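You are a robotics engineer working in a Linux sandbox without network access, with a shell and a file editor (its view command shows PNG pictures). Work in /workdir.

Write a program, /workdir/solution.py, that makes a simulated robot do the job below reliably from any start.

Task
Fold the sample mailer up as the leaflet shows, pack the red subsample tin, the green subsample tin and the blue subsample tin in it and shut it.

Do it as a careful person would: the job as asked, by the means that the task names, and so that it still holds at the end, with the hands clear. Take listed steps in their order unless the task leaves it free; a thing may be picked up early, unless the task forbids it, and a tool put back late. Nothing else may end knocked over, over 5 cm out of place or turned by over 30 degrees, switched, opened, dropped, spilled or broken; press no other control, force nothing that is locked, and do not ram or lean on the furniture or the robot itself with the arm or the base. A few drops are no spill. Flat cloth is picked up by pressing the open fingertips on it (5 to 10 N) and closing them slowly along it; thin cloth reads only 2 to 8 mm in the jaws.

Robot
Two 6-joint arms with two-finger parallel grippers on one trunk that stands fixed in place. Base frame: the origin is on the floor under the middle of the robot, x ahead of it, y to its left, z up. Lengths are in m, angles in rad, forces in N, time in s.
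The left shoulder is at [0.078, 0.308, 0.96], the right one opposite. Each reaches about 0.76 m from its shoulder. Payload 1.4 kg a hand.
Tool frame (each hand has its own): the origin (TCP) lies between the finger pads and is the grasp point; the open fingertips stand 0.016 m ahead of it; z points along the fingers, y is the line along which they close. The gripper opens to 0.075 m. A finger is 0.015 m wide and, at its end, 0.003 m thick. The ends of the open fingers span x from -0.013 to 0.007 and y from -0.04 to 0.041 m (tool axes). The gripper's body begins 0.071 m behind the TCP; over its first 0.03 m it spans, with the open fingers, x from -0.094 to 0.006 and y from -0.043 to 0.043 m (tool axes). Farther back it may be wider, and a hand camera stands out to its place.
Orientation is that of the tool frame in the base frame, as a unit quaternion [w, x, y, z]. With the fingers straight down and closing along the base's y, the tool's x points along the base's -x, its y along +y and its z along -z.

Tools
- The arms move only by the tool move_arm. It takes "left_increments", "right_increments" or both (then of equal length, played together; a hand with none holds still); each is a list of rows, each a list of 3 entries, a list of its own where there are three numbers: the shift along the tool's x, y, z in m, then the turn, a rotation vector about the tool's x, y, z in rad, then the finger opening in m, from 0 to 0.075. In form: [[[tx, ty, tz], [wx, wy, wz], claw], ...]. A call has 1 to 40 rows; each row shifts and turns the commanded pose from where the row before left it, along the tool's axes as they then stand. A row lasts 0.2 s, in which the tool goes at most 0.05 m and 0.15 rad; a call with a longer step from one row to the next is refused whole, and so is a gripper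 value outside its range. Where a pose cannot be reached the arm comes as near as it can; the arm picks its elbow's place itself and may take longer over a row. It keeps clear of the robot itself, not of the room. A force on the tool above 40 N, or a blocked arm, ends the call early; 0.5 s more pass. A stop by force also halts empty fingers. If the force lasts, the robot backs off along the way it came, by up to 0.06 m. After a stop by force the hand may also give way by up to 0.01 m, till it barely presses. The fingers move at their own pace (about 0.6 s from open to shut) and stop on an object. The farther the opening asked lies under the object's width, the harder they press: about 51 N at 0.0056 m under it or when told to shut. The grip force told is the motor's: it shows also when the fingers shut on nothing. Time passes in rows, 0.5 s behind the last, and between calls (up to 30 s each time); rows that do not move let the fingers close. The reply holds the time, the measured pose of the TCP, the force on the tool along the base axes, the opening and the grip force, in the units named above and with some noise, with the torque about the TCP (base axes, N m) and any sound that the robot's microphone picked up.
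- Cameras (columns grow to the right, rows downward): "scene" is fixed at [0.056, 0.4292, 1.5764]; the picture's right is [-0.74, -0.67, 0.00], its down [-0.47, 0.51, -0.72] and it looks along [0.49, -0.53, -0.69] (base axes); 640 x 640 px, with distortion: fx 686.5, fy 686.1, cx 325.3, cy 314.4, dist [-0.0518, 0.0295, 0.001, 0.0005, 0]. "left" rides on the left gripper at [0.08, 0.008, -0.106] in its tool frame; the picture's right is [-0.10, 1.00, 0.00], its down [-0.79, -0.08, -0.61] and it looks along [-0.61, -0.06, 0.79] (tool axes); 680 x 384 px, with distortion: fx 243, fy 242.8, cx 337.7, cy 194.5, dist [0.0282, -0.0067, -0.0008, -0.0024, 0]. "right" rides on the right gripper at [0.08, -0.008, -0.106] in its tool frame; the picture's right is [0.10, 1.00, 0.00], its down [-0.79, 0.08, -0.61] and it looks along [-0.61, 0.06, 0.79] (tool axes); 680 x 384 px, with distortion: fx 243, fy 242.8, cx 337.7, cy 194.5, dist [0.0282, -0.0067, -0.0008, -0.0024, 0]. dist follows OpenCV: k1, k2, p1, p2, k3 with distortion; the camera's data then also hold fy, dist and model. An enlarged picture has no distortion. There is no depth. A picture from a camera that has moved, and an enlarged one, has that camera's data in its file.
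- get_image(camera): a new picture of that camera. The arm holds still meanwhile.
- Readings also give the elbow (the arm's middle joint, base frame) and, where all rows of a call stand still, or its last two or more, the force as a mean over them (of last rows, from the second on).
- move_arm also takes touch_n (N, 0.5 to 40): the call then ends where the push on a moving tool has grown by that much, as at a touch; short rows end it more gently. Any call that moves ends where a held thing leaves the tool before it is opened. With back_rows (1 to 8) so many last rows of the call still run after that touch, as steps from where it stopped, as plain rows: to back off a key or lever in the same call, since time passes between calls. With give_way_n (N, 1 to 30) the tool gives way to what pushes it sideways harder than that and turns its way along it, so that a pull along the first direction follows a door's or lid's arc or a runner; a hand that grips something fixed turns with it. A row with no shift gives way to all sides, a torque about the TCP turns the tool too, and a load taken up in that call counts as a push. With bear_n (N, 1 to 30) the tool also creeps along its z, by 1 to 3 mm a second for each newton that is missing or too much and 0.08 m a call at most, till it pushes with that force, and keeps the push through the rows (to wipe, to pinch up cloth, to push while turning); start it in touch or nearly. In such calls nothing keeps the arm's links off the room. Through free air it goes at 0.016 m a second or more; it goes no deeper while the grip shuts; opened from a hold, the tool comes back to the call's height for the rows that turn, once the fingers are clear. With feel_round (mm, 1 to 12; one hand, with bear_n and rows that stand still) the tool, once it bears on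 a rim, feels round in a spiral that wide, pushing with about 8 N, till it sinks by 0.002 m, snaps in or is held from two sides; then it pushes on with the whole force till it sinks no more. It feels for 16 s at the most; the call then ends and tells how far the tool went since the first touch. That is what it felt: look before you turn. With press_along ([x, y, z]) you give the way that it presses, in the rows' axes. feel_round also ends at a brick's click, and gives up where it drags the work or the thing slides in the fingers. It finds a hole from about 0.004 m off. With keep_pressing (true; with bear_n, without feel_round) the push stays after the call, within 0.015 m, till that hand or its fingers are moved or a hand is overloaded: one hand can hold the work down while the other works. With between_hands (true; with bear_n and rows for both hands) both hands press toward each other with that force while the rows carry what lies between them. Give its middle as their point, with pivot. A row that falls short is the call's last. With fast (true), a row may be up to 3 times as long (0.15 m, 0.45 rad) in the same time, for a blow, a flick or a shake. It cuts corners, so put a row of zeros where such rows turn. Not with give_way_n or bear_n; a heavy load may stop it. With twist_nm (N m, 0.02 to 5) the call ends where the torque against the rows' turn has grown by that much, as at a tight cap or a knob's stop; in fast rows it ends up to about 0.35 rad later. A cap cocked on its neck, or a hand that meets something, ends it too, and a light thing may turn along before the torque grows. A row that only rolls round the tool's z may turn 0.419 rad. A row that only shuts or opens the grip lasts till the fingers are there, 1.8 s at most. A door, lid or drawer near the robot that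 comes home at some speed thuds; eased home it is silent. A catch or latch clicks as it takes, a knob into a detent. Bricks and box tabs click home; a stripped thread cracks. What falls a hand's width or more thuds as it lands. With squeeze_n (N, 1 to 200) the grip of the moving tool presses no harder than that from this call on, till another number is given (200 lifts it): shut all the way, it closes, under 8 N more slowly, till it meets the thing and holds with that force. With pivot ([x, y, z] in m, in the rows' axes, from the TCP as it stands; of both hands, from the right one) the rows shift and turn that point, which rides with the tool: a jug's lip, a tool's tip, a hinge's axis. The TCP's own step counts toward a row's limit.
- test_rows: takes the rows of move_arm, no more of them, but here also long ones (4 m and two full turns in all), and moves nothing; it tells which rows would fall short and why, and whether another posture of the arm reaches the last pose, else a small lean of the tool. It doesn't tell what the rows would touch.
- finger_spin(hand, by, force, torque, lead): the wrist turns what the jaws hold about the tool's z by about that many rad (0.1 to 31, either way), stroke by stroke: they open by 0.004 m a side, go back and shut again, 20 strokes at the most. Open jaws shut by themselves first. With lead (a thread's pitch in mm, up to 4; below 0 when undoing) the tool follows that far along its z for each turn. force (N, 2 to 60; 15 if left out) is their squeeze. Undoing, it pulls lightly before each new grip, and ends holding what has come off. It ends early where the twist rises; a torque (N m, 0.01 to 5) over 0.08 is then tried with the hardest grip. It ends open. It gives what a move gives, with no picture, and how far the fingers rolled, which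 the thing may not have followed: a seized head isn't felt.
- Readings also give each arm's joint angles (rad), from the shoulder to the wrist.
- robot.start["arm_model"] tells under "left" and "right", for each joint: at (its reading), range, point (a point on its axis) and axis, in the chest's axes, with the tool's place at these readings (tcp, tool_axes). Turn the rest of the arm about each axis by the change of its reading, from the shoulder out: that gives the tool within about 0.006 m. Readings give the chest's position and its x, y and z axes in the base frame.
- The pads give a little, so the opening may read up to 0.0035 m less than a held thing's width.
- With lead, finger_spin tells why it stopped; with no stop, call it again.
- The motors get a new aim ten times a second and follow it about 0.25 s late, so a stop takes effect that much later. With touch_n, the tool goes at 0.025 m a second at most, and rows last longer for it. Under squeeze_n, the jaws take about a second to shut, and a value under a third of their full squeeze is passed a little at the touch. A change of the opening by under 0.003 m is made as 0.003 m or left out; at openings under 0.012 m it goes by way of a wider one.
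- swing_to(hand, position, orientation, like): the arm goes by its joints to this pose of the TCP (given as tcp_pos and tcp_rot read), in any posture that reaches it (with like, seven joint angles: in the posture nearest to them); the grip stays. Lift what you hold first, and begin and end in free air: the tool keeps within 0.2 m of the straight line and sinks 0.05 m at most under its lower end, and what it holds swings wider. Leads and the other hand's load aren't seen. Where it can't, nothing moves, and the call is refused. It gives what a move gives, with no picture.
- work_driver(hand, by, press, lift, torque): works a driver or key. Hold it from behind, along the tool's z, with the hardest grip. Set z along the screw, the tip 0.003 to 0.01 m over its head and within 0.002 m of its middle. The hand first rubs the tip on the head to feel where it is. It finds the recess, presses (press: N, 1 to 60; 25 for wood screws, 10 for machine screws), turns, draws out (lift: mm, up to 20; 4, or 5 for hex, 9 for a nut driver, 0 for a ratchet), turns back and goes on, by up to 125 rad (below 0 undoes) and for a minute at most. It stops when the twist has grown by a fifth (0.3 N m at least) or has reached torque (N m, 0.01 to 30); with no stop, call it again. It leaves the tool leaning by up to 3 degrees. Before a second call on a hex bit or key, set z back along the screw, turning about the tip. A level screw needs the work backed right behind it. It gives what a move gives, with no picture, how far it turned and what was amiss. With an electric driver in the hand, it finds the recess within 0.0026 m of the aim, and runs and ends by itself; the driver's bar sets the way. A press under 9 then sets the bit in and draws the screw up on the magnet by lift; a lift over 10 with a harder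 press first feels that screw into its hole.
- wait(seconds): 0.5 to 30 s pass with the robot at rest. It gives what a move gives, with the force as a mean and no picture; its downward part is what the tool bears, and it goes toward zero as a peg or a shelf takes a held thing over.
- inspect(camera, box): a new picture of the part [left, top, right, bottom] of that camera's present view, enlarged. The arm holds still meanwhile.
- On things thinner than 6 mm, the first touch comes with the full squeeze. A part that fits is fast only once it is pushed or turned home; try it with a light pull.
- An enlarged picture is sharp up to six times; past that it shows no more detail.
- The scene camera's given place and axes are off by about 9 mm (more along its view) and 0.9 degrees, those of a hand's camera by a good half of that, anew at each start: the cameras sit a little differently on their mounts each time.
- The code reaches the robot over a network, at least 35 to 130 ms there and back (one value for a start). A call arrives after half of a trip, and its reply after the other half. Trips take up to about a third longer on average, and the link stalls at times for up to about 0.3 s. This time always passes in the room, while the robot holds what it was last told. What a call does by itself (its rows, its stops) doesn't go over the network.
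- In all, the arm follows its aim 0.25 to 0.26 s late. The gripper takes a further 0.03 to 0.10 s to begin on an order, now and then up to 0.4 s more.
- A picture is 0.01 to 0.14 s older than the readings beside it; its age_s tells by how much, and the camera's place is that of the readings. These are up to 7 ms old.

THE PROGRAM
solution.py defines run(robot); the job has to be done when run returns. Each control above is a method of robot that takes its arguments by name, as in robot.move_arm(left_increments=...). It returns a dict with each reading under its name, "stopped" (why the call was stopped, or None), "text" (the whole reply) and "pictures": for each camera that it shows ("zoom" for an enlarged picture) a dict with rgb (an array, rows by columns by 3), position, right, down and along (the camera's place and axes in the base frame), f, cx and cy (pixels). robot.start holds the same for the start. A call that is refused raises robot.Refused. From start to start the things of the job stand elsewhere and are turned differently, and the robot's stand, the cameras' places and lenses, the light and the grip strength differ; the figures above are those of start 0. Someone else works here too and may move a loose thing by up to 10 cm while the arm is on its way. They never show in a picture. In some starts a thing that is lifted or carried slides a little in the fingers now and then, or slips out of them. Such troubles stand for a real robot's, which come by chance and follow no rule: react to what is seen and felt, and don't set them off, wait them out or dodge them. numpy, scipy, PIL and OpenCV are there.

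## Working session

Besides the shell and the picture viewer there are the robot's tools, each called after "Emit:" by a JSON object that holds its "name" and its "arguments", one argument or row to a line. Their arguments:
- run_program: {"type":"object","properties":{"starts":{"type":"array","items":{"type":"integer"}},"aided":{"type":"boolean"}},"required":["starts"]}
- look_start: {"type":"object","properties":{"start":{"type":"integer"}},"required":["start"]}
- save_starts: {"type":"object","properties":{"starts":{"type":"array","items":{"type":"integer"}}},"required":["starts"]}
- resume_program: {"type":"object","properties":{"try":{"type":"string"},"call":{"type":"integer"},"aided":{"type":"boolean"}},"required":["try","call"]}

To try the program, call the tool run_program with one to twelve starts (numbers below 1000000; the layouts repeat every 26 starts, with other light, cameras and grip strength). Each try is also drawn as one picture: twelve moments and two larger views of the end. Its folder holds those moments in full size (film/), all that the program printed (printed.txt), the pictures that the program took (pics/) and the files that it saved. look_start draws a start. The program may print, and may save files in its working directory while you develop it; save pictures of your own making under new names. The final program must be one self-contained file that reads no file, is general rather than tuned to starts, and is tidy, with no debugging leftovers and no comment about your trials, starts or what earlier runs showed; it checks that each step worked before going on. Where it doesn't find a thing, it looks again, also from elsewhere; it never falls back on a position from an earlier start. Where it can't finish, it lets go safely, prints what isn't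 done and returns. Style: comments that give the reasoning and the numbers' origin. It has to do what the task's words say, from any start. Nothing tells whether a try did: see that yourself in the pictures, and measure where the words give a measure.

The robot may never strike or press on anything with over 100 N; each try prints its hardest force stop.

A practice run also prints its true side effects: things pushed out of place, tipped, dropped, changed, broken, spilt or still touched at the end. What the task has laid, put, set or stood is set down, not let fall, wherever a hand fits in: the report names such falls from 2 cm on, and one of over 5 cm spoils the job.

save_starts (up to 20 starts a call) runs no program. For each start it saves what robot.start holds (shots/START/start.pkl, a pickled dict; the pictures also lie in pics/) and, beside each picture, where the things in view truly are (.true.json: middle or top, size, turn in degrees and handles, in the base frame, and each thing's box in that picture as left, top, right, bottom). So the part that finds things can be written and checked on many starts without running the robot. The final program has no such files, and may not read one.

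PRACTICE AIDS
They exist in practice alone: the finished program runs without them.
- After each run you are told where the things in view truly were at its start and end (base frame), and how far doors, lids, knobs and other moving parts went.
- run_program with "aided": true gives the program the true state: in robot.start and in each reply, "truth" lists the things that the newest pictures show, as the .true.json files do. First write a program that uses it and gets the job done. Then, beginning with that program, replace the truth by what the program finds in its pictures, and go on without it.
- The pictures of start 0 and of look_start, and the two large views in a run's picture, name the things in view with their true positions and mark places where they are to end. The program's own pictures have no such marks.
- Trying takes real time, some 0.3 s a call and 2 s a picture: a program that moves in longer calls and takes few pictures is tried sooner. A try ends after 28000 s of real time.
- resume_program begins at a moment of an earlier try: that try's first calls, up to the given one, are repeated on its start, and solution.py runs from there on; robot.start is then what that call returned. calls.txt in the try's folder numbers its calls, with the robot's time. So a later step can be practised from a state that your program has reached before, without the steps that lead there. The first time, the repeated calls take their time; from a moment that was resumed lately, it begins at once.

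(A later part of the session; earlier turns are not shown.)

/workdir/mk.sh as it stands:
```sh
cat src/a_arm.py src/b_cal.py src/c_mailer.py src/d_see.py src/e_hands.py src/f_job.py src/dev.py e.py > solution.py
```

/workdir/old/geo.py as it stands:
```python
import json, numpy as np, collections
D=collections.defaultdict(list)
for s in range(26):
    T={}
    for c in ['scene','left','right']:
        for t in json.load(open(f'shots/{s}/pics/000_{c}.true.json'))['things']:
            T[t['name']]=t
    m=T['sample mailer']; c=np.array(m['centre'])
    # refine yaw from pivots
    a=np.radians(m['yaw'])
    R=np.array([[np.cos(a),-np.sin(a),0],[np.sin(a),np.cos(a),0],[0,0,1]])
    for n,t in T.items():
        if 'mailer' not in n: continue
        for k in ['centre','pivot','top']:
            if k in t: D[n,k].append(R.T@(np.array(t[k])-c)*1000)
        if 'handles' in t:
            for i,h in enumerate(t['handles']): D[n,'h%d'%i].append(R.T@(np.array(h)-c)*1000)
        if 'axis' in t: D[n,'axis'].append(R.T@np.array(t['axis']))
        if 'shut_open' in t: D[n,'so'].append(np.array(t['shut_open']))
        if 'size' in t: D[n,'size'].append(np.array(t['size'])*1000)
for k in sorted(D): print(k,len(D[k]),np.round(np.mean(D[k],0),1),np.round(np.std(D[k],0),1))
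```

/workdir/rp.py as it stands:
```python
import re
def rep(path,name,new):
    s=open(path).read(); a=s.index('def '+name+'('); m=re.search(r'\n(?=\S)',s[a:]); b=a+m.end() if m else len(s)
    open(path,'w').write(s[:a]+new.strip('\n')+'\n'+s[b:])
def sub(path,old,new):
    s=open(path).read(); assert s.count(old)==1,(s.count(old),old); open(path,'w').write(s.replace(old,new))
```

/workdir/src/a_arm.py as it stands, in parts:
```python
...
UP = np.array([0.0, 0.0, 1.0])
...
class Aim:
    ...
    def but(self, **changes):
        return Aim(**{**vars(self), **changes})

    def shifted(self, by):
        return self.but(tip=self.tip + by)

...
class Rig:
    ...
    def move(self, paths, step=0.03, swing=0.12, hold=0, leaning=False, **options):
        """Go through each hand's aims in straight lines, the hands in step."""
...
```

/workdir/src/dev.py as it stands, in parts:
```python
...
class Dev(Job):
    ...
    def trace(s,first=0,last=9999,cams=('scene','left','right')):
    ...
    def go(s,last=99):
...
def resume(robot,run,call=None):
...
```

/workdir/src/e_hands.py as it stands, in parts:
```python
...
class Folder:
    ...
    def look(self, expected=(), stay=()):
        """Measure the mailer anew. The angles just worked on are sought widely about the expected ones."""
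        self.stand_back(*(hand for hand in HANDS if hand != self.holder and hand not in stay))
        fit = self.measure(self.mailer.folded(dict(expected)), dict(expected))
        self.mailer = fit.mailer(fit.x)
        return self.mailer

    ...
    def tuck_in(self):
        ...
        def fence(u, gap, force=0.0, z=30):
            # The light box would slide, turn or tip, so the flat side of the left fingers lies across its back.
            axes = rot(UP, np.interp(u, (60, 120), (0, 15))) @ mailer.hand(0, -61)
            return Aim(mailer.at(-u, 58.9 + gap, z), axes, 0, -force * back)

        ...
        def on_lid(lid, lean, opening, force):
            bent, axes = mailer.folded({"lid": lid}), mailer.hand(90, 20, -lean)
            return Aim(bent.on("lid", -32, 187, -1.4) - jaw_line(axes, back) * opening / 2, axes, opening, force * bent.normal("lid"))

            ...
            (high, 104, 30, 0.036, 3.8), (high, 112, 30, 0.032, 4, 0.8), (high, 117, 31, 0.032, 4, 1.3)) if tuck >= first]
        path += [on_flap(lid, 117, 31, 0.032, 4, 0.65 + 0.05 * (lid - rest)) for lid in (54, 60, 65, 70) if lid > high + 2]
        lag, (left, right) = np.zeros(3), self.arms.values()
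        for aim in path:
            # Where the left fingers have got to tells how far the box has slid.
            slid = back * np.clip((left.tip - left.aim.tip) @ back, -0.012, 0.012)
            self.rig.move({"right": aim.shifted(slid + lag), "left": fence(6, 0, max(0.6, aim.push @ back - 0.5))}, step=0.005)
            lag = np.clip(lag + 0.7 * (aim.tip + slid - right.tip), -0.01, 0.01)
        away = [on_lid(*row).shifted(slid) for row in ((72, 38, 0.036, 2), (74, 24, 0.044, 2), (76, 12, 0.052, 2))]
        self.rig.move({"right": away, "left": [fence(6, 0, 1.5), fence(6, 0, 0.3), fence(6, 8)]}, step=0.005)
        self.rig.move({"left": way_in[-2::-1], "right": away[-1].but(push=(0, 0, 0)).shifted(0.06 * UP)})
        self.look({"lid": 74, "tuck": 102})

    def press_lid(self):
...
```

```bash
cd /workdir && cat src/f_job.py && cat src/dev.py
```

```text
# ---------------------------------------------------------------- the job

TIN_RADIUS = 0.021
SLOTS = (-46, 0, 46)        # where the tins stand along the box (mm)


def in_work_room(home, point):
    """Whether a tin at this point would be in the way of the flat blank or of a hand working low beside it."""
    u, v, _ = home.flat("base", point)
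    return abs(u) < 175 and v < 295 or abs(u) < 205 and v < 230 or abs(u) < 335 and v < 125


class Job(Folder):
    def __init__(self, robot):
        super().__init__(robot)
        self.flat_home = None   # where the blank is to lie
        self.tins = {}          # colour: where it stands
        self.batches = []       # calibration pictures
        self.tuned = False
        self.table = None       # what else stands on the table
        self.tries = {}         # how often each step has been tried

    # -- finding things

    def viewpoints(self):
        """Take the hands to the places from which they see the table, one at each turn: their
        stations, then high over their sides, then leaning forward, and last looking into the box."""
        self.stand_back(*HANDS)
        yield
        for aim in (lambda side: Aim([0.36, -0.3 * side, TABLE + 0.2], DOWN, 0.075),
                    lambda side: Aim([0.41, -0.3 * side, TABLE + 0.2], rot("y", -25) @ DOWN, 0.075),
                    lambda side: Aim(self.home.at(side * 170, -10, 160), self.home.hand(side * 90, side * 10), 0.075)):
            self.rig.travel({hand: aim(arm.side) for hand, arm in self.arms.items()}, hold=1)
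            yield

    def survey(self):
        """Find the blank, calibrate the arms roughly against it, and choose where to fold it."""
        sights = [self.see(hand) for hand in HANDS]
        for _ in self.viewpoints():
            sights += [self.see(hand) for hand in HANDS]
            self.mailer = find_flat(map(self.evidence, sights), self.home, 0.3, 180)
            if self.mailer:
                break
        else:
            raise Trouble("the flat mailer is not seen")
        self.calibrate(4)
        for sight in sights:
            sight.update()
        sights += self.batches[-1]["sights"]
        self.find_tins()
        self.table = TableMap(map(self.evidence, sights), self.mailer, self.tins.values())
        self.edge = front_edge(map(self.evidence, sights))
        # The arms work best on a mailer 0.42 m out, but its base has to lie on the table.
        self.home = Mailer([max(0.42, self.edge + 0.058), -0.03, TABLE], -96 if self.edge < 0.36 else -92)
        # While it is flat, it may have to stay nearer, for the leaflet. And a finger that closes on
        # the front wall's edge must not catch the table's edge just before it.
        for nearer in (0, -10, 10, 20, 30, 40, 45):
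            self.flat_home = Mailer(self.home.centre - [nearer / 1000, 0, 0], self.home.yaw)
            if (not -0.008 < self.flat_home.at(35, -109.3, 0)[0] - self.edge < 0.022
                    and all(self.table.bare(self.flat_home.at(u, v, 0), 0.018) for u, v in ((-62, 250), (0, 254), (62, 250)))):
                break

    def calibrate(self, count):
        """Calibrate both arms from pictures of the flat blank, so many for each hand."""
        blank, batch = self.mailer, dict(centre=self.mailer.centre, yaw=self.mailer.yaw, sights=[])

        def take(hand):
            sight = self.see(hand)
            seen = measure_against_blank(sight, blank, find_flat([self.evidence(sight)], blank, 0.1, 15) or blank)
            batch["sights"] += [sight] * (seen is not None)
            return seen

        def from_stations():
            self.rig.travel({hand: self.station(hand) for hand in HANDS}, hold=4)     # a picture is older than its readings
            return [take(hand) for hand in HANDS]

        before = from_stations()
        for hand, arm in self.arms.items():
            taken = [sight.q for past in self.batches for sight in past["sights"] if sight.arm is arm]
            self.rig.travel({OTHER[hand]: Aim([0.32, 0.36 * arm.side, 0.92], DOWN, 0.0)})
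            for aim in calibration_aims(arm, blank.at(*MIDDLE), count, taken, 0.06):
                self.rig.travel({hand: aim}, hold=4)
                take(hand)
        moved = [np.linalg.norm(a - b) for a, b in zip(before, from_stations()) if a is not None and b is not None]
        if min(moved, default=1) > 0.005 or any(sum(sight.arm is arm for sight in batch["sights"]) < count
                                                for arm in self.arms.values()):
            raise Trouble("the blank did not lie still to be measured")
        self.batches.append(batch)
        calibrate(self.arms, self.batches)
        for batch in self.batches:      # a sound picture misses by 2 of its spreads at most
            batch["sights"] = [sight for sight in batch["sights"] if sight.miss < 5]
        calibrate(self.arms, self.batches)
        self.mailer = Mailer(batch["centre"], batch["yaw"])
        self.grey = {hand: table_tint([sight.view for sight in batch["sights"] if sight.arm.hand == hand]) for hand in HANDS}

    def tune(self):
        self.calibrate(6)
        self.tuned = True
        self.find_tins()

    def tin_at(self, colour, hand, guess):
        """Where an enlarged picture shows a tin near the guess, and how surely. A whole ring scores 0.8
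        and more. A part of one, which a loop of cord may be too, counts as much where the tin was expected."""
        point, plain = tin_near(self.evidence(self.see(hand, round_tin(guess))), colour, guess)
        return plain + 0.18 * (colour in self.tins and np.linalg.norm(point - self.tins[colour]) < 0.03), point

    def find_tins(self, colours=COLOURS):
        """Try every patch of a tin's colour, those seen from nearest first."""
        best = {colour: (0, None) for colour in colours}
        for _ in self.viewpoints():
            seen = {hand: self.evidence(self.see(hand)) for hand in HANDS}
            for colour in colours:
                guesses = [(hand, guess) for hand in HANDS for guess in tin_guesses(seen[hand], colour)[:3]]
                for hand, guess in sorted(guesses, key=lambda pair: np.linalg.norm(seen[pair[0]].view.place - pair[1])):
                    if best[colour][0] < 0.8:
                        found = self.tin_at(colour, hand, guess + CARD * UP * self.in_box(guess))
                        best[colour] = max(best[colour], found, key=lambda each: each[0])
            if min(sure for sure, _ in best.values()) >= 0.8:
                break
        for colour, (sure, point) in best.items():
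            if sure < 0.62:
                raise Trouble(f"the {colour} tin is not seen")
            self.tins[colour] = point

    def look_round(self):
        self.look()
        self.find_tins()

    # -- setting out

    def way_home(self):
        """The poses through which the blank is slid. A long turn is made near the table's edge, clear of the leaflet."""
        if abs(wrap(self.flat_home.yaw - self.mailer.yaw)) < 25:
            return [self.flat_home]
        middle = np.r_[self.edge + 0.15, self.flat_home.at(*MIDDLE)[1:]]
        ends = [Mailer(middle - rot("z", yaw) @ MIDDLE / 1000, yaw) for yaw in (self.mailer.yaw, self.flat_home.yaw)]
        return ends[int(np.linalg.norm(self.mailer.at(*MIDDLE) - middle) < 0.03):] + [self.flat_home]

    def at_home(self, leeway=1):
        u, v, _ = self.flat_home.flat("base", self.mailer.centre)
        return max(abs(u) / 15, abs(v) / 7, abs(wrap(self.mailer.yaw - self.flat_home.yaw)) / 2.5) < leeway

    def slide_home(self):
        for _ in range(4):
            if not self.at_home():
                self.slide(self.way_home()[0])

    def in_the_way(self, point):
        poses = [self.mailer] + self.way_home()
        swept = np.concatenate([a.toward(b, share).corners() for a, b in zip(poses, poses[1:])
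                                for share in np.linspace(0, 1, 12)])
        hull = cv2.convexHull((swept[:, :2] * 1000).astype(np.float32))
        return in_work_room(self.home, point) or cv2.pointPolygonTest(hull, tuple(point[:2] * 1000), True) > -36

    # -- tins

    def hand_for(self, point):
        return "left" if point[1] > self.home.centre[1] else "right"

    def tin_grip(self, hand, point, least=6):
        """The aim that grips a tin, leaning toward the shoulder no more than the reach asks for, and that lean."""
        arm = self.arms[hand]
        for lean in range(least, 47, 4):    # at more than 46 degrees the camera would meet the table
            axes = arm.leaning_back(point, lean)
            grip = Aim(np.r_[point[:2], TABLE + 0.01] + 0.003 * axes[:, 2], axes, 0.072)
            if arm.reaches([grip.shifted(0.04 * UP), grip]):
                return grip, lean
        return None, 90

    def drag_tin(self, colour, hand, touch, way, way_in, way_out):
        """Press the shut fingertips on a tin's lid and slide it along."""
        self.stand_back(OTHER[hand])
        self.rig.travel({hand: way_in[0]})
        self.rig.move({hand: [*way_in[1:], touch.shifted(0.006 * UP)]})
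        self.rig.settle(hand)
        self.rig.move({hand: [touch, touch.but(push=-5 * UP)]}, step=0.005)
        self.rig.follow(hand, [touch.shifted(way).but(push=-5 * UP + 1.5 * unit(way))], most=3, within=0.003, step=0.008)
        self.rig.move({hand: [touch.shifted(way), touch.shifted(way + 0.01 * UP), *way_out]})
        self.tins[colour] = self.tins[colour] + way
        self.look_round()

    def draw_in(self, colour, hand):
        """Fetch a tin that stands too far to be gripped. With its camera aside the hand can lean further."""
        arm, point = self.arms[hand], self.tins[colour]
        inward = (arm.foot - point) * [1, 1, 0]
        way = inward * (1 - 0.635 / np.linalg.norm(inward))
        for lean, short in ((46, 0), (52, 0), (58, 0), (58, 0.006), (64, 0.006), (64, 0.012), (70, 0.014)):
            touch = Aim(point + short * unit(inward) + (TIN_TOP + 0.002) * UP,
                        arm.leaning_back(point, lean) @ rot("z", -arm.side * 90), 0)
            above = touch.shifted(0.025 * UP + 0.02 * unit(inward))
            if arm.reaches([above, touch], 0.045):
                clear = touch.shifted(0.05 * UP + way)
                return self.drag_tin(colour, hand, touch, way, [clear, above], [clear])
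        raise Trouble(f"the {colour} tin stands out of reach")

    def draw_clear(self, colour, hand):
        """Fetch a tin that has fallen too close to the box to be gripped."""
        mailer, side, point = self.mailer, self.arms[hand].side, self.tins[colour]
        u, v, _ = mailer.flat("base", point)
        touch = Aim(point + (TIN_TOP + 0.002) * UP, mailer.hand(0, side * 38), 0)
        way = mailer.at(side * 205, np.clip(v, -20, 100), 0) - point
        self.drag_tin(colour, hand, touch, way, [touch.shifted(way + 0.05 * UP), touch.shifted(0.02 * UP)],
                      [touch.shifted(way + 0.05 * UP)])

    def seat_tin(self, colour, hand):
        """Slide a tin that is in the box, but not in a slot, to the nearest free one."""
        mailer, side, point = self.mailer, self.arms[hand].side, self.tins[colour]
        u, _, _ = mailer.flat("base", point)
        way = mailer.at(self.eased(min(self.free_slots(), key=lambda slot: abs(slot - u))), 2, 2.8) - point
        touch = Aim(point + (TIN_TOP + 0.001) * UP, mailer.hand(side * 90, side * 12), 0)
        outside = touch.but(tip=mailer.at(side * 190, -25, 95))
        self.drag_tin(colour, hand, touch, way, [outside, touch.shifted(0.06 * UP), touch.shifted(0.02 * UP)],
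                      [touch.shifted(way + 0.06 * UP), outside])

    def pick_tin(self, colour, least_lean=6):
        """Grip a tin. It may have been moved, so the hand looks again from just above it."""
        point = self.tins[colour]
        hand = self.hand_for(point)
        arm, (grip, lean) = self.arms[hand], self.tin_grip(hand, point, least_lean)
        self.stand_back(OTHER[hand])
        self.rig.travel({hand: grip.shifted(0.04 * UP)})
        self.rig.settle(hand)
        sure, seen = self.tin_at(colour, hand, point)
        if sure < 0.8 or np.linalg.norm(seen - point) > 0.015:
            raise Trouble(f"the {colour} tin is not where it was")
        self.tins[colour], grip = seen, grip.shifted(seen - point)
        self.rig.move({hand: [grip.shifted(0.025 * UP), grip.shifted(0.008 * UP)]}, step=0.015)
        self.rig.settle(hand)
        self.rig.move({hand: grip}, step=0.004)
        self.rig.settle(hand)
        self.rig.jaws(hand, 0.046, 1)
        self.rig.jaws(hand, 0, 4, squeeze_n=30)
        if not 0.036 < arm.width < 0.045:
            raise Trouble(f"the {colour} tin is not in the fingers")
        return hand, grip.but(opening=0), lean

    def carry(self, hand, path, **options):
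        """Take a held tin along a path. After a stop it goes on, unless the tin has slipped out."""
        arm = self.arms[hand]
        for _ in range(4):
            try:
                stop = self.rig.move({hand: path}, **options)
            except Trouble as trouble:
                stop = trouble
            if arm.width < 0.036:
                raise Trouble("a tin slipped out of the fingers")
            if not stop:
                return
            path = path[int(np.argmin([np.linalg.norm(aim.tip - arm.tip) for aim in path])):]
        raise Trouble("a tin cannot be carried on")

    def spare_spot(self, colour):
        """The nearest bare spot of the table that is out of the way and in easy reach."""
        point = self.tins[colour]
        hand = self.hand_for(point)
        spots = [np.array([x, y, TABLE]) for x in np.arange(self.edge + 0.06, 0.66, 0.02)
                 for y in np.arange(-0.52, 0.37, 0.02)]
        for spot in sorted(spots, key=lambda spot: np.linalg.norm(spot - point)):
            if (self.hand_for(spot) == hand and np.linalg.norm((spot - self.arms[hand].foot)[:2]) < 0.56
                    and all(np.linalg.norm(spot - tin) > 0.085 for other, tin in self.tins.items() if other != colour)
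                    and not any(self.in_the_way(spot + [dx, dy, 0]) for dx in (-0.01, 0.01) for dy in (-0.01, 0.01))
                    and self.table.bare(spot, 0.045)):
                return spot
        raise Trouble(f"there is no room to put the {colour} tin aside")

    def well_placed(self, colour):
        point = self.tins[colour]
        return not self.in_the_way(point) and self.tin_grip(self.hand_for(point), point)[1] <= 26

    def put_aside(self, colour):
        hand = self.hand_for(self.tins[colour])
        if self.tin_grip(hand, self.tins[colour])[0] is None:
            return self.draw_in(colour, hand)
        spot = self.spare_spot(colour)
        hand, grip, lean = self.pick_tin(colour, self.tin_grip(self.hand_for(spot), spot)[1])
        down = Aim(grip.tip + spot - self.tins[colour], self.arms[hand].leaning_back(spot, lean), 0)
        self.carry(hand, [grip.shifted(0.028 * UP), down.shifted(0.028 * UP)])
< truncated lines 280-412 >
...3)
            if what is None:
                return
            self.tries[what] = self.tries.get(what, 0) + 1
            if self.tries[what] > (10 if "tin" in what else 5):      # a tin may slip out time and again
                raise Trouble(f"cannot {what}")
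            self.attempt(what, move)

    def attempt(self, what, move):
        try:
            move()
        except (Trouble, self.robot.Refused):
            self.recover()
            if what.endswith(("tin", "tin aside")):
                self.find_tins()

    def make_safe(self):
        """Set down a tin that is still in the fingers, and take both hands off the work."""
        for hand, arm in self.arms.items():
            if arm.aim.opening == 0 and 0.036 < arm.width < 0.045:
                with suppress(Trouble, self.robot.Refused):
                    self.rig.move({hand: arm.aim.but(tip=[*arm.aim.tip[:2], TABLE + 0.012])}, step=0.01, touch_n=10)
        self.back_off()

    def recover(self):
        """Let go and find the mailer again, if need be from elsewhere."""
        self.make_safe()
        if self.edge is None:
            return
        for _ in range(2):
            try:
                for _ in self.viewpoints():
                    with suppress(Trouble):
                        self.look(stay=HANDS)
                        return
            except (Trouble, self.robot.Refused):
                self.back_off()
        raise Trouble("the mailer is not found again")


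import pickle, json, os, glob, time, traceback, sys
MOCK=os.getcwd().startswith('/tmp/mock')
def log(*a):
    with open('log.txt','a') as f: print(*a,file=f)
def things(rep):
    t=rep.get('truth') or []
    return t if isinstance(t, list) else t['things']
SHORT={'fw':'front','bw':'back','l':'lid','tf':'tuck'}
for _h in HANDS: SHORT.update({_h[0]+k:_h+' '+v for k,v in dict(fe='front ear',be='back ear',ow='outer',wt='top',iw='inner',lw='wing').items()})
LONG={v:k for k,v in SHORT.items()}
def truth_mailer(ts):
    T={t['name']:t for t in ts}
    if 'sample mailer' not in T: return None
    t=T['sample mailer']; c=np.array(t['centre']); yaw=t['yaw']; ys=[]
    for n,x in T.items():
        if n.endswith(('outer wall','front wall','back wall')):
            a=x['axis']; ys.append(math.degrees(math.atan2(a[1],a[0])))
    if ys: yaw=yaw+np.clip(np.mean([(y-yaw+45)%90-45 for y in ys]),-.5,.5)
    c[2]=TABLE
    return c,yaw,t.get('tilt') or 0
def truth_angles(ts): return {SHORT[''.join(w[0] for w in t['name'].split()[2:])]:t['now'] for t in ts if 'now' in t and t['name'].startswith('sample mailer')}
class Counter:
    LIM=32
    def __init__(s,robot,n=0): s._r=robot; s.n=n; s.start=robot.start; s.Refused=robot.Refused; s.shots=[]; s.pics=0; s.last=robot.start; s.clock=0
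    def __getattr__(s,name):
        f=getattr(s._r,name)
        def call(**kw):
            s.n+=1; r=s.last=f(**kw); s.clock=r.get('time',s.clock)
            if name=='wait' and 'steady_sight' in [f.name for f in traceback.extract_stack()]: log('   sway')
            if name in('inspect','get_image'): s.shots=s.shots[-1:]+[r]; s.pics+=1
            if r.get('heard'): log('  SOUND',s.n,str(r['heard'])[:60])
            if r.get('stopped'): log('  STOP',s.n,r['stopped'].replace('stopped in ','').replace('the force on the tool passed its limit','force')[:45])
            for h in HANDS:
                F=np.array(r.get(h+'_ft_force',[0]))
                if name=='move_arm' and np.linalg.norm(F)>Counter.LIM: log('   F',s.n,h[0],np.round(F).astype(int))
            for key in r:
                if "out of reach" in key: log("  FAR",s.n,key[:200],str(r[key])[:200])
                if not key.startswith(("left","right","stopped","text","time","chest","heard","truth","pictures","arm_model","taken","stops so far")) and "times;" not in key: log("  KEY",s.n,key[:60],str(r[key])[:100])
            return r
        return call
class Halt(Exception): pass
EDGES=[.385,.34,.29,.29,.24,.29,.335,.29,.29,.34,.29,.29,.24,.24,.34,.29,.29,.39,.29,.29,.245,.295,.24,.24,.34,.34]
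MOVES=[]
_send=Rig.send; _move=Rig.move
def _logged(self,paths,**kw):
    q0={h:self.arms[h].q.copy() for h in paths}; r=_move(self,paths,**kw)
    if not MOCK:
        st=[f.name for f in traceback.extract_stack()][-3:-1]
        for h in paths:
            A=self.arms[h]; MOVES.append(dict(h=h,call=self.robot.n,by=st,kw=kw,q0=q0[h],q=A.q,err=A.q_read-A.q,lead=A.lead,play=A.play,tip=A.tip-A.aim.tip,push=A.aim.push,extra=A.extra,stop=r,at=A.aim.tip,F=A.force))
    return r
Rig.move=_logged
_settle=Rig.settle
def _settled(self,*hands):
    e0={h:self.arms[h].tip-self.arms[h].aim.tip for h in hands}; _settle(self,*hands)
    for h in hands*(not MOCK):
        A=self.arms[h]; MOVES.append(dict(h=h,call=self.robot.n,by=[traceback.extract_stack()[-2].name,'settle'],kw={},before=e0[h],tip=A.tip-A.aim.tip,at=A.aim.tip,F=A.force,stop=None))
Rig.settle=_settled
class Dev(Job):
    STRICT=False; VISION=False
    def setup(s):
        s.data=[]; s.shift=(np.zeros(3),np.zeros(3),0.0); s.stage=0; s.what=''; s.said={}; s.saves=0
        ts=things(s.robot.start); s.n=s.layout=None; s.aided=bool(ts)
        if ts:
            c=truth_mailer(ts)[0]
            s.layout=min(range(26),key=lambda n:np.linalg.norm(np.array(json.load(open(f'/workdir/shots/{n}/pics/000_scene.true.json'))['things'][0]['centre'])-c))
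            tins=[np.array(t['centre']) for t in ts if 'tin' in t['name']]; s.true_tins={c:np.r_[p[:2],TABLE] for c,p in zip(COLOURS,tins)}
    def mine(s,p): a,b,d=s.shift; return rot('z',d)@(np.array(p)-a)+b
    def true_now(s,views,guess):
        ts=[t for v in views for t in v.truth]; tm=truth_mailer(ts); ang=truth_angles(ts)
        m=Mailer(s.mine(tm[0]),tm[1]+s.shift[2],{**guess.angles,**ang}) if tm else guess.folded(ang)
        if 'back' not in ang and 'lid' in ang:
            t=next(t for t in ts if t['name']=='sample mailer lid'); p=m.flat('base',s.mine(t['pivot']))
            ang['back']=math.degrees(math.atan2(p[2],p[1]-51.5)); m=m.folded(ang)
        return m,ang,tm
    def record(s,kind,views,**kw):
        if MOCK: return
        s.data.append(dict(kind=kind,what=s.what,call=s.robot.n,views=[(v.index,v.place,v.axes) for v in views],hands={h:(A.tip,A.axes,A.width) for h,A in s.arms.items()},holder=s.holder,latched=set(s.latched),**kw)); pickle.dump(s.data,open('data.pkl','wb'))
    def see(s,hand,points=None):
        x=super().see(hand,points); x.view.index=s.robot.pics-1; x.view.truth=things(s.robot.last); return x
    def measure(s,guess,expected):
        if MOCK:
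            s.robot.pics+=2
            guess=s.robot._r.noisy(s,guess,expected)
            class F: x=0; mailer=lambda x:guess
            return F
        t=time.time(); n=s.robot.n; fit=super().measure(guess,expected); m=fit.mailer(fit.x); views=[x.view for x in fit.evidence]; pack=lambda m:(m.centre,m.yaw,m.angles); ag=fit.agreement(); bad=''
        if s.aided:
            T,ang,tm=s.true_now(views,m); s.record('look',views,guess=pack(guess),expected=expected,truth=pack(T),seen=list(ang),posed=tm is not None,tilt=tm and tm[2])
            p=T.flat('base',m.centre); bad=' '.join(f'{LONG[k]}!{v:.0f}' for k,v in ang.items() if abs(v-m.angles[k])>7 and k in fit.names)+(f' !{p[0]:.0f},{p[1]:.0f}' if np.abs(p[:2]).max()>4.5 else '')+(f" t{tm[2]}" if tm and tm[2] and tm[2]>2 else '')
        else: s.record('look',views,guess=pack(guess),expected=expected,truth=pack(m),seen=[],posed=False,tilt=0)
        h=s.flat_home if s.stage<4 and s.flat_home else s.home; d=h.flat('base',m.centre); ch={k:v for k,v in m.angles.items() if abs(v-s.said.get(k,0))>4.5 or k in expected}; s.said.update(ch)
        log(f"   {s.robot.n} M{d[0]:.0f},{d[1]:.0f},{wrap(m.yaw-h.yaw):.0f}",' '.join(f'{LONG[k]}={v:.0f}' for k,v in ch.items()),bad,f'ag{ag:.2f}'*int(ag<.8),'WIDE'*(s.robot.n>n+2))
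        return fit
    def survey(s):
        if not MOCK:
            super().survey(); log(f'   edge {s.edge:.3f} near {1000*(s.home.centre-s.flat_home.centre)[0]:.0f} blank',np.round(s.mailer.centre[:2],2),round(s.mailer.yaw)); return
        T=Mailer(*truth_mailer(things(s.robot.start))[:2]); G=globals(); G['find_flat']=lambda *a:T; G['front_edge']=lambda e:EDGES[s.layout]; G['TableMap']=lambda *a:s; super().survey()
    def calibrate(s,count):
        if MOCK:
            for hand,arm in s.arms.items():
                s.rig.travel({OTHER[hand]: Aim([0.32, 0.36 * arm.side, 0.92], DOWN, 0.0)})
                aims=calibration_aims(arm,s.mailer.at(*MIDDLE),count,[],0.06) if s.robot._r.full else []
                if s.robot._r.full and len(aims)<count: print('few aims',hand,len(aims))
                for aim in aims: s.rig.travel({hand:aim})
            s.batches.append(dict(sights=[])); s.stand_back(*HANDS); return
        super().calibrate(count); b=s.batches[-1]; txt=''
        if s.aided:
            tm=truth_mailer([t for x in b['sights'] for t in x.view.truth]); s.shift=(tm[0],b['centre'],wrap(b['yaw']-tm[1])); txt=f"{np.round((b['centre']-tm[0])[:2]*1000)} {s.shift[2]:.1f}"
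        log('   cal',txt,len(b['sights']),'/',2*count+4,'miss',f"{max(x.miss for x in b['sights']):.1f}")
        s.record('cal',[x.view for x in b['sights']],truth=(b['centre'],b['yaw']))
    def bare(s,spot,radius):
        return spot[0]+radius<{13:.645,20:.665,4:.685,12:.68,22:.67,23:.68}.get(s.layout,1) 
    def find_tins(s,colours=COLOURS):
        if MOCK: list(s.viewpoints()) if s.stage in(0,9) else 0; s.stand_back(*HANDS); s.tins={**s.true_tins,**s.tins}; return
        n=s.robot.n; old=dict(s.tins); super().find_tins(colours)
        log(f'   tins({s.robot.n-n})',*[c[0]+(str(np.round((s.tins[c]-old[c])[:2]*1000).astype(int)) if c in old else str(np.round(s.tins[c][:2],2))) for c in colours],*([f'@{np.round(s.mailer.flat("base",s.tins[c])[:2]).astype(int)}' for c in colours if s.in_box(s.tins[c])]))
    def draw_in(s,colour,hand):
        log('   draw',colour); super().draw_in(colour,hand)
    def tin_at(s,colour,hand,guess):
        if MOCK: return 1,guess
        p=super().tin_at(colour,hand,guess)
        if guess[2]>TABLE+.01: log('   held',f'{p[0]:.2f}',np.round(s.mailer.axes.T@(p[1]-guess)*1000).astype(int)[:2])
        elif p[0]<.8: log('   no',colour,s.robot.n,f'{p[0]:.2f}')
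        return p
    def pick_tin(s,colour,*a):
        hand,grip,lean=r=super().pick_tin(colour,*a); A=s.arms[hand]
        if not MOCK:
            p=Job.tin_at(s,colour,hand,s.tins[colour]); ax=unit(A.axes[:,0]*[1,1,0]); log(f'   grip {p[0]:.2f} tin{(p[1]-s.tins[colour])@ax*1000:.0f} tip{(A.tip-grip.tip)@ax*1000:.0f},{(A.tip-grip.tip)[2]*1000:.0f} w{A.width*1000:.1f}')
        return r
    def shot(s,camera):
        v=View(s.robot.get_image(camera=camera)['pictures'][camera]); v.truth=things(s.robot.last); return v
    def peek(s,camera='scene'):
        s.mailer=s.true_now([s.shot(camera)],s.mailer)[0]; return s.mailer
    def trace(s,first=0,last=9999,cams=('scene','left','right')):
        move=s.rig.move; s.count=0; s.tm=s.mailer
        def traced(paths,**kw):
            r=move(paths,**kw); s.count+=1
            if first<=s.count<=last:
                m,ang,tm=s.true_now([s.shot(c) for c in cams],s.tm); d=s.mailer.flat('base',m.centre); ch={k:v for k,v in ang.items() if abs(v-s.tm.angles[k])>1.5}; s.tm=m
                log(f"#{s.count} L{traceback.extract_stack()[-2].name[:5]}",*[h[0]+str(np.round(s.mailer.axes.T@(s.arms[h].tip-s.arms[h].aim.tip)*1000).astype(int)).replace('  ',' ') for h in paths],f"M{d[0]:.0f},{d[1]:.0f},{wrap(m.yaw-s.mailer.yaw):.0f}"+(f" t{tm[2]}" if tm and tm[2] else ''),' '.join(f'{LONG[k]}={v:.0f}' for k,v in ch.items()))
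            return r
        s.rig.move=traced; return s
    def save(s):
        if MOCK: return ''
        s.saves+=1; d={k:v for k,v in vars(s).items() if k not in('robot','rig','arms','data','batches','tm','table')}
        for k in('home','flat_home','mailer'): d[k]=d[k] and (d[k].centre,d[k].yaw,d[k].angles)
        if s.table and not os.path.exists('table.pkl'): pickle.dump(vars(s.table),open('table.pkl','wb'))
        d['batches']=[dict(b,sights=[{**{k:v for k,v in vars(x).items() if k not in('arm','view','free')},'hand':x.arm.hand} for x in b['sights']]) for b in s.batches]
        pickle.dump(dict(job=d,calls=s.robot.n,clicks=s.rig.clicks,start={k:v for k,v in s.robot.start.items()},arms={h:{**vars(A),'aim':vars(A.aim)} for h,A in s.arms.items()}) if s.saves==1 or 1 else 0,open(f'state_{s.robot.n}.pkl','wb'))
    def attempt(s,what,move):
        s.save(); s.what=what; log(f"{s.robot.n} {what}")
        if MOCK: print(what) if s.robot._r.verbose else None
        try: move()
        except (Trouble,s.robot.Refused) as e:
            where=[f.name for f in traceback.extract_tb(e.__traceback__)][2:]
            log('  TROUBLE',s.robot.n,str(e)[:45],*[A.width for A in s.arms.values() if 'tin' in str(e)],'/'.join(where))
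            if MOCK: raise
            if s.STRICT:
                s.edge and s.look(stay=HANDS); raise Halt
            s.recover()
            if what.endswith(('tin','tin aside')): s.find_tins()
    def go(s,last=99):
        t=time.time()
        try:
            for s.stage,steps in list(enumerate(s.stages()))[s.stage:last+1]: s.work_through(steps)
            s.save(); log('DONE')
        except Halt: pass
        except Trouble as e:
            log('GIVEN UP',e)
            if MOCK: raise
        except Exception:
            log('CRASH',repr(sys.exc_info()[1])[:200],[(f.name,f.lineno) for f in traceback.extract_tb(sys.exc_info()[2])[-3:]])
            if MOCK: raise
        pickle.dump(MOVES,open('moves.pkl','wb'))
        import resource; log('MB',resource.getrusage(0).ru_maxrss//1000,'calls',s.robot.n,'pics',s.robot.pics,'time',round(s.robot.clock),'real',round(time.time()-t))
def begin(robot):
    Counter.now=Counter(robot); job=Dev(Counter.now); job.setup(); return job
def resume(robot,run,call=None):
    fs=glob.glob(f'/workdir/runs/{run}*/state_{call or "*"}.pkl')
    ds=(pickle.load(open(f,'rb')) for f in fs); here=np.r_[robot.start['left_tcp_pos'],robot.start['right_tcp_pos']]
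    d=min(ds,key=lambda d:np.linalg.norm(np.r_[d['arms']['left']['read_pose'][0],d['arms']['right']['read_pose'][0]]-here))
    Counter.now=r=Counter(robot,d['calls']); r.start=d['start']; s=Dev(r); s.data=[]; vars(s).update(d['job']); s.rig.clicks=d['clicks']
    for k in('home','flat_home','mailer'): setattr(s,k,getattr(s,k) and Mailer(*getattr(s,k)))
    for h,v in d['arms'].items(): vars(s.arms[h]).update(v); s.arms[h].aim=Aim(**v['aim'])
    for b in s.batches:
        for i,x in enumerate(b['sights']):
            y=b['sights'][i]=Sight.__new__(Sight); vars(y).update(x); y.arm=s.arms[x['hand']]; y.view=View(d['start']['pictures']['left'])
    s.aided=bool(things(robot.start)); s.grey=d['job'].get('grey',s.grey)
    for f in glob.glob(f'/workdir/runs/{run}*/table.pkl')[:1]: s.table=TableMap.__new__(TableMap); vars(s.table).update(pickle.load(open(f,'rb')))
    return s
```

```bash
cd /workdir && sed -n 278,414p src/f_job.py
```

```text
        down = Aim(grip.tip + spot - self.tins[colour], self.arms[hand].leaning_back(spot, lean), 0)
        self.carry(hand, [grip.shifted(0.028 * UP), down.shifted(0.028 * UP)])
        self.carry(hand, [down.shifted(0.008 * UP), down], step=0.005)
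        self.rig.jaws(hand, 0.06, 2, squeeze_n=200)
        self.rig.move({hand: down.but(opening=0.065).shifted(0.045 * UP)})
        self.tins[colour] = spot
        self.find_tins([colour])

    def in_box(self, point):
        u, v, _ = self.mailer.flat("base", point)
        return bool(self.latched) and abs(u) < 85 and abs(v) < 48

    def packed(self, colour):
        """Whether a tin stands in a slot, where the wings and the tuck flap pass it."""
        u, v, _ = self.mailer.flat("base", self.tins[colour])
        return self.in_box(self.tins[colour]) and min(abs(u - slot) for slot in SLOTS) < 7 and v > -14

    def room(self, u):
        """How far a place along the box is from the packed tins, up to the slots' pitch (mm)."""
        return min([abs(u - self.mailer.flat("base", self.tins[colour])[0]) for colour in COLOURS if self.packed(colour)]
                   + [SLOTS[-1]])

    def free_slots(self):
        return [slot for slot in SLOTS if self.room(slot) > 21]

    def eased(self, slot):
        """A slot's place, shifted off the neighbours that crowd it."""
        return max(range(slot - 4, slot + 5), key=lambda u: self.room(u) - 0.1 * abs(u - slot))

    def pack(self, colour):
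        """Do what brings a tin nearer to its place in the box."""
        if self.holder:
            self.let_go()
        point = self.tins[colour]
        hand, (u, v, _) = self.hand_for(point), self.mailer.flat("base", point)
        if np.linalg.norm(self.mailer.centre - self.home.centre) > 0.03 or abs(self.mailer.yaw - self.home.yaw) > 8:
            self.hold_wall(self.hand_for(self.mailer.centre))
            self.let_go()
            self.find_tins()
        elif self.in_box(point):
            self.seat_tin(colour, hand)
        elif abs(u) < 170 and v < 130:
            self.draw_clear(colour, hand)
        elif self.tin_grip(hand, point)[1] > 26:
            self.put_aside(colour)
        else:
            self.set_in(colour)

    def set_in(self, colour):
        """Set a tin down in the box. Each hand fills its slots from the farthest, so no tin passes over another."""
        hand, grip, lean = self.pick_tin(colour)
        arm = self.arms[hand]
        mailer, side = self.look(stay=[hand]), arm.side
        waiting = sum(not self.packed(other) and self.hand_for(point) == hand for other, point in self.tins.items())
        slot = self.eased(self.free_slots()[::-side][:waiting][-1])
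        axes = mailer.hand(side * 90, side * lean)

        def over(u, v, z, opening=0.0):
            return Aim(mailer.at(u, v, z + 10) + 0.003 * axes[:, 2], axes, opening)

        # Round the lid's wing before the hand turns, and low for as long as can be, lest the tin slip out.
        u, v, _ = mailer.flat("base", grip.tip)
        way = [mailer.at(side * max(side * u, 225), v, 42), mailer.at(side * 225, -30, 42)]
        self.carry(hand, [grip.shifted(0.032 * UP), *(Aim(tip, arm.leaning_back(tip, lean), 0) for tip in way),
                          over(side * 195, -25, 48), over(side * 160, -20, 86), over(slot, -10, 80), over(slot, -4, 45),
                          over(slot, 0, 27)])
        self.rig.settle(hand)
        for z in (10, 3.5):
            self.carry(hand, [over(slot, 0, z)], step=0.008)
            self.rig.settle(hand)
        self.rig.jaws(hand, 0.047, 2, squeeze_n=200)
        self.rig.move({hand: [over(slot, 0, 30, 0.047), over(slot, -10, 74, 0.047), over(side * 190, -25, 95, 0.05)]})
        self.tins[colour] = mailer.at(slot, 0, 2.8)
        self.look_round()

    # -- the whole job

    def stages(self):
        """Per stage its steps: what is to be done, whether it is, and the move that does it."""
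        def past(name, degrees):
            return lambda: self.mailer.angles[name] >= degrees

        def step(what, done, move, *arguments):
            return what, done, lambda: move(*arguments)

        def tipped(hand):
            return lambda: self.mailer.rolled(hand) >= 7

        def ear_steps(hand, walls=("back", "front"), degrees=68):
            # Once the side wall stands, it keeps the ears in.
            return [step(f"fold the {hand} {wall} ear in",
                         lambda name=f"{hand} {wall} ear": past(name, degrees)() or past(f"{hand} outer", 38)(),
                         self.fold_ear, hand, wall) for wall in walls]

        def side_steps(hand):
            return ear_steps(hand, degrees=55) + [
                step(f"raise the {hand} side wall", past(f"{hand} outer", 38), self.raise_side, hand),
                step("stand the back wall up", lambda: self.latched or past("back", 81)(), self.poke_back, hand),
                step(f"roll the {hand} inner wall down till it clicks", lambda: hand in self.latched, self.roll_side, hand)]

        def wing_steps(hand):
            return [step(f"crease the {hand} wing", past(f"{hand} wing", 40), self.crack_wing, hand),
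                    step(f"fold the {hand} wing in", past(f"{hand} wing", 91), self.fold_wing, hand)]

        def back_wall_up():
            # With its ears folded it can no longer be overbent, so a first result under 84 degrees is bettered.
            return past("back", 90 - 6 * self.tries.get("raise the back wall", 0))()

        return [
            [step("find the mailer and the tins", lambda: self.edge is not None, self.survey)],
            [*(step(f"put the {colour} tin aside", lambda colour=colour: self.well_placed(colour), self.put_aside, colour)
               for colour in COLOURS),
             step("slide the blank within reach", self.at_home, self.slide_home),
             step("calibrate the arms", lambda: self.tuned, self.tune)],
            [step("slide the blank back", lambda: self.at_home(3), self.slide_home),
             *(step(f"crease the {hand} side flap", tipped(hand), self.pry_side, hand) for hand in HANDS)],
            [step("crease the front wall", past("front", 4), self.pry_front),
             step("crease the back wall", past("back", 20), self.crack_back),
             step("raise the front wall", past("front", 40), self.raise_front),
             step("raise the back wall", back_wall_up, self.raise_back)],
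            ear_steps("right"), ear_steps("left"), side_steps("left"), side_steps("right"),
            [step("open the lid wide", lambda: self.mailer.angles["lid"] < -10, self.bend_lid_back, "right")],
            [step(f"pack the {colour} tin", lambda colour=colour: self.packed(colour), self.pack, colour)
             for colour in COLOURS],
            wing_steps("right"), wing_steps("left"),
            [step("fold the tuck flap", past("tuck", 40), self.crack_tuck, "left")],
            # By itself the lid rests at 52 degrees at most: lower down, its hidden tuck flap is holding it.
            [step("crease the lid", past("lid", 26), self.crease_lid),
             step("put the tuck flap inside the front wall", past("lid", 58), self.tuck_in),
             step("press the lid shut", past("lid", 87), self.press_lid)]]

    def work_through(self, steps):
        """Do the first step that is not done, and look again, till all are done."""
        while True:
            what, _, move = next((step for step in steps if not step[1]()), (None,) * 3)
            if what is None:
                return
```

```bash
cd /workdir && cat runs/126_start64/log.txt | cut -c1-200; cat last.sh; cat geo.py | head -60
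```

```text
744 x
#3 Ltuck_ l[-2 -3 -5] M3,-4,0 tf=51
#4 Ltuck_ r[ 2 -1 0] l[-2 -3 -5] M2,-5,0 l=39
#5 Ltuck_ r[ 3 -5 -4] l[-2 -3 -5] M2,-5,0 tf=61 l=48
#6 Ltuck_ r[ 4 -8 -7] l[-2 -3 -5] M2,-5,0 tf=72 l=54
#7 Ltuck_ r[ 4 -9 -7] l[-2 -3 -5] M2,-5,-0 tf=87 l=52
#8 Ltuck_ r[ 4 -8 -5] l[-2 -3 -5] M2,-5,-0 tf=104 l=50
#9 Ltuck_ r[ 4 -9 -5] l[-2 -3 -5] M2,-5,-0 tf=112
#10 Ltuck_ r[ 5 -9 -6] l[-2 -3 -5] M2,-5,-0 tf=117
#11 Ltuck_ r[ 6 -5 -5] l[-1 -4 -5] M2,-7,-0 tf=123 l=53
#12 Ltuck_ r[ 4 0 -3] l[-2 -5 -5] M0,-7,-0 tf=126 l=58
#13 Ltuck_ r[3 3 0] l[-3 -6 -5] M0,-8,-0 l=62
#14 Ltuck_ r[1 4 2] l[-4 -7 -4] M0,-9,-0 l=68
#15 Ltuck_ r[-4 10 7] l[-2 -5 -2] M-0,-13,1 tf=104 l=70
#16 Ltuck_ l[-1 -6 -4] r[-6 4 9] M3,-22,4 tf=74 l=39
#17 Ltrave l[ 1 -2 0] r[-1 -1 0] M3,-22,4 
   810 M8,-28,4 l=40 tf=75   
# last.sh [run] : compact logs
n=${1:-$(ls -d runs/* | sort | tail -1 | cut -d_ -f1 | cut -d/ -f2)}; for d in runs/${n}_*; do echo "== $d"; cat $d/log.txt 2>/dev/null | tr '\n' '~' | sed 's/~   */ | /g; s/a held thing[^|~]*/held-left/g' | tr '~' '\n' | cut -c1-${2:-330} | tail -${3:-100}; done
# hand / link point clouds for offline clearance checks
_HC={}
def hand_parts(opening):
    k=round(opening*500)
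    if k not in _HC:
        w=k; P={}
        def box(x0,x1,y0,y1,b0,b1,d=7):
            g=np.array(np.meshgrid(*[np.linspace(a,b,max(2,int(abs(b-a)/d)+1)) for a,b in ((x0,x1),(y0,y1),(b0,b1))])).reshape(3,-1).T
            return g[np.isin(g[:,0],(x0,x1))|np.isin(g[:,1],(y0,y1))|np.isin(g[:,2],(b0,b1))]
        def fin(bs): return np.unique(np.concatenate([box(np.interp(b,(0,40,60),(-6,-40,-94)),6,s*w,s*(w+np.interp(b,(0,20,40,55),(2.5,7,12.5,22))),b,b,6) for b in bs for s in (1,-1)]),axis=0)
        P['tip']=fin(range(0,28,4)); P['fing']=fin(range(30,56,5))
        P['body']=np.r_[box(-94,6,-43,43,60,100,10),box(-94,6,-w-27,w+27,55,70,10)]
        P['cam']=np.r_[box(-10,80,-12,12,132,140,12),box(72,104,-20,20,118,150,10)]
        _HC[k]={n:p*[1,1,-1]/1000 for n,p in P.items()}
    return _HC[k]
def cyl(a,b,r,n=12):
    d=unit(b-a); e=unit(np.cross(d,[0.3,0.5,0.8])); f=np.cross(d,e); t=np.linspace(0,6.283,n,endpoint=False)
    ring=r*(np.outer(np.cos(t),e)+np.outer(np.sin(t),f))
    return np.concatenate([a+k*(b-a)+ring for k in np.linspace(0,1,2+int(np.linalg.norm(b-a)/0.018))])
def arm_cloud(arm,q,opening):
    tcp,ax,J,P=arm.chain(q); A=J[3:].T.copy(); c=P[4]+A[4]*((P[5]-P[4])@A[4]); A[4]=unit(c-P[4]); tip=tcp+TIP*ax[:,2]
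    o={k:tip+p@ax.T for k,p in hand_parts(opening).items()}
    o['link']=np.concatenate([cyl(c+0.036*A[4],c-0.076*A[4],0.032),cyl(P[3]-0.036*A[3],P[3]+0.036*A[3],0.032),cyl(c,c+ax[:,2]*0.09,0.031),cyl(P[3],P[3]+0.6*(P[2]-P[3]),0.035)])
    return o
_OUT={n:(np.array(PANELS[n][3],float),unit(np.roll(np.array(PANELS[n][3],float),-1,0)-np.array(PANELS[n][3],float))) for n in PANELS}
def pdist(m,name,p):
    f=m.flat(name,p); cs,al=_OUT[name]; keep=abs(f[:,2])<25
    if not keep.any(): return 25
    f=f[keep]; off=f[:,None,:2]-cs
    d=np.maximum(0,-(al[:,0]*off[...,1]-al[:,1]*off[...,0]).min(1)); return np.hypot(d,np.maximum(0,abs(f[:,2])-1.4)).min()
```

```bash
cd /workdir && python3 - <<'E'
from rp import sub
sub('src/e_hands.py','''        away = [on_lid(*row).shifted(slid) for row in ((72, 38, 0.036, 2), (74, 24, 0.044, 2), (76, 12, 0.052, 2))]
        self.rig.move({"right": away, "left": [fence(6, 0, 1.5), fence(6, 0, 0.3), fence(6, 8)]}, step=0.005)
        self.rig.move({"left": way_in[-2::-1], "right": away[-1].but(push=(0, 0, 0)).shifted(0.06 * UP)})
        self.look({"lid": 74, "tuck": 102})
''','''        # Let go of any sooner, the lid would pull the flap out again.
        down = [on_lid(*row).shifted(slid) for row in
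                ((72, 38, 0.036, 2), (76, 24, 0.044, 2.5), (82, 12, 0.052, 3.5), (91, 10, 0.052, 6))]
        self.rig.move({"right": down, "left": [fence(6, 0, 1), fence(6, 2), fence(6, 8), fence(6, 10)]}, step=0.005, hold=3)
        self.rig.move({"left": way_in[-2::-1], "right": [down[-1].but(push=(0, 0, 0)).shifted(up * UP) for up in (0, 0.02, 0.06)]})
        self.look({"lid": 84, "tuck": 94})
''')
E
cat > e.py <<'E'
def run(robot):
    job=resume(robot,'125_start64',744)
    job.trace(14,17).go()
E
sh mk.sh; cp e.py e_res.py; echo 'def run(robot):
    begin(robot).go()' > e.py; sh mk.sh; python3 mock.py 0,4,15 | tail -8; cp e_res.py e.py; sh mk.sh
```

```text
0 ok calls 456 time 998 rows 3215 pics 98
4 ok calls 462 time 1004 rows 3225 pics 96
15 ok calls 437 time 962 rows 3093 pics 94
```

Emit:
{"name": "resume_program", "arguments": {
  "try": "125_start64",
  "call": 744,
  "aided": true
}}

```text
start 64: the program ran to its end; ended at 1277 s after 33 calls; force stops 0; side effects: none; picture: runs/127_start64/film.png
truly, at the start (base frame, m): sample mailer middle [0.393, -0.122, 0.741], turned -122.0 degrees; subsample tin middle [0.372, 0.135, 0.749], turned -176.0 degrees; sample mailer inside top [0.396, -0.124, 0.743], turned -122.0 degrees; subsample tin middle [0.575, 0.235, 0.749], turned 168.0 degrees; subsample tin middle [0.297, -0.367, 0.749], turned -157.0 degrees; sample mailer left front ear middle [0.385, 0.015, 0.741], turned to -0.0 degrees (shut 90.0, open 0.0); sample mailer right front ear middle [0.266, -0.176, 0.741], turned to -0.0 degrees (shut 90.0, open 0.0); sample mailer right outer wall middle [0.328, -0.226, 0.741], turned to -0.0 degrees (shut 90.0, open 0.0); sample mailer right wall top middle [0.311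, -0.254, 0.741], turned to -0.0 degrees (shut 90.0, open 0.0); sample mailer front wall middle [0.325, -0.08, 0.741], turned to 0.0 degrees (shut 90.0, open 0.0); sample mailer left wall top middle [0.474, 0.01, 0.741], turned to -0.0 degrees (shut 90.0, open 0.0); sample mailer right inner wall middle [0.295, -0.281, 0.741], turned to -0.0 degrees (shut 90.0, open 0.0); sample mailer left inner wall middle [0.491, 0.036, 0.741], turned to -0.0 degrees (shut 90.0, open 0.0); sample mailer left outer wall middle [0.457, -0.018, 0.741], turned to -0.0 degrees (shut 90.0, open 0.0); sample mailer right back ear middle [0.401, -0.259, 0.741], turned to 0.0 degrees (shut 90.0, open 0.0); sample mailer back wall middle [0.461, -0.165, 0.741], turned to -0.0 degrees (shut 90.0, open 0.0)
truly, at the end (base frame, m): sample mailer middle [0.41, -0.035, 0.741], turned -96.0 degrees; sample mailer right wall top middle [0.401, -0.125, 0.8], turned to 84.3 degrees (shut 90.0, open 0.0); sample mailer left wall top middle [0.42, 0.054, 0.8], turned to 83.8 degrees (shut 90.0, open 0.0); sample mailer right outer wall middle [0.4, -0.128, 0.771], turned to 89.5 degrees (shut 90.0, open 0.0); sample mailer right front ear middle [0.372, -0.122, 0.769], turned to 89.4 degrees (shut 90.0, open 0.0); sample mailer right inner wall middle [0.401, -0.121, 0.772], turned to 94.9 degrees (shut 90.0, open 0.0); sample mailer left front ear middle [0.391, 0.057, 0.769], turned to 89.4 degrees (shut 90.0, open 0.0); sample mailer right lid wing middle [0.403, -0.115, 0.776], turned to 94.2 degrees (shut 90.0, open 0.0); sample mailer left outer wall middle [0.42, 0.058, 0.771], turned to 89.5 degrees (shut 90.0, open 0.0); sample mailer left inner wall middle [0.42, 0.05, 0.772], turned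 to 95.4 degrees (shut 90.0, open 0.0); sample mailer left lid wing middle [0.42, 0.045, 0.776], turned to 93.2 degrees (shut 90.0, open 0.0); sample mailer lid middle [0.411, -0.035, 0.797], turned to 91.4 degrees (shut 90.0, open 0.0); sample mailer front wall middle [0.359, -0.03, 0.77], turned to 89.2 degrees (shut 90.0, open 0.0); sample mailer tuck flap middle [0.362, -0.03, 0.769], turned to 88.2 degrees (shut 90.0, open 0.0); sample mailer back wall middle [0.461, -0.041, 0.771], turned to 91.3 degrees (shut 90.0, open 0.0); leaflet middle [0.778, -0.193, 0.873], turned -105.0 degrees
truly, parts that move: sample mailer left front ear turns from 90 (shut) to 0 (open) degrees: -0 at the start, -0 to 89.4 on the way, 89.4 at the end; sample mailer right front ear turns from 90 (shut) to 0 (open) degrees: -0 at the start, -0 to 89.4 on the way, 89.4 at the end; sample mailer right outer wall turns from 90 (shut) to 0 (open) degrees: -0 at the start, -0 to 89.5 on the way, 89.5 at the end; sample mailer right wall top turns from 90 (shut) to 0 (open) degrees: -0 at the start, -0 to 84.4 on the way, 84.3 at the end; sample mailer front wall turns from 90 (shut) to 0 (open) degrees: 0 at the start, 0 to 89.7 on the way, 89.2 at the end; sample mailer left wall top turns from 90 (shut) to 0 (open) degrees: -0 at the start, -0 to 83.9 on the way, 83.8 at the end; sample mailer right inner wall turns from 90 (shut) to 0 (open) degrees: -0 at the start, -0 to 94.9 on the way, 94.9 at the end; sample mailer left inner wall turns from 90 (shut) to 0 (open) degrees: -0 at the start, -0 to 95.4 on the way, 95.4 at the end
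```

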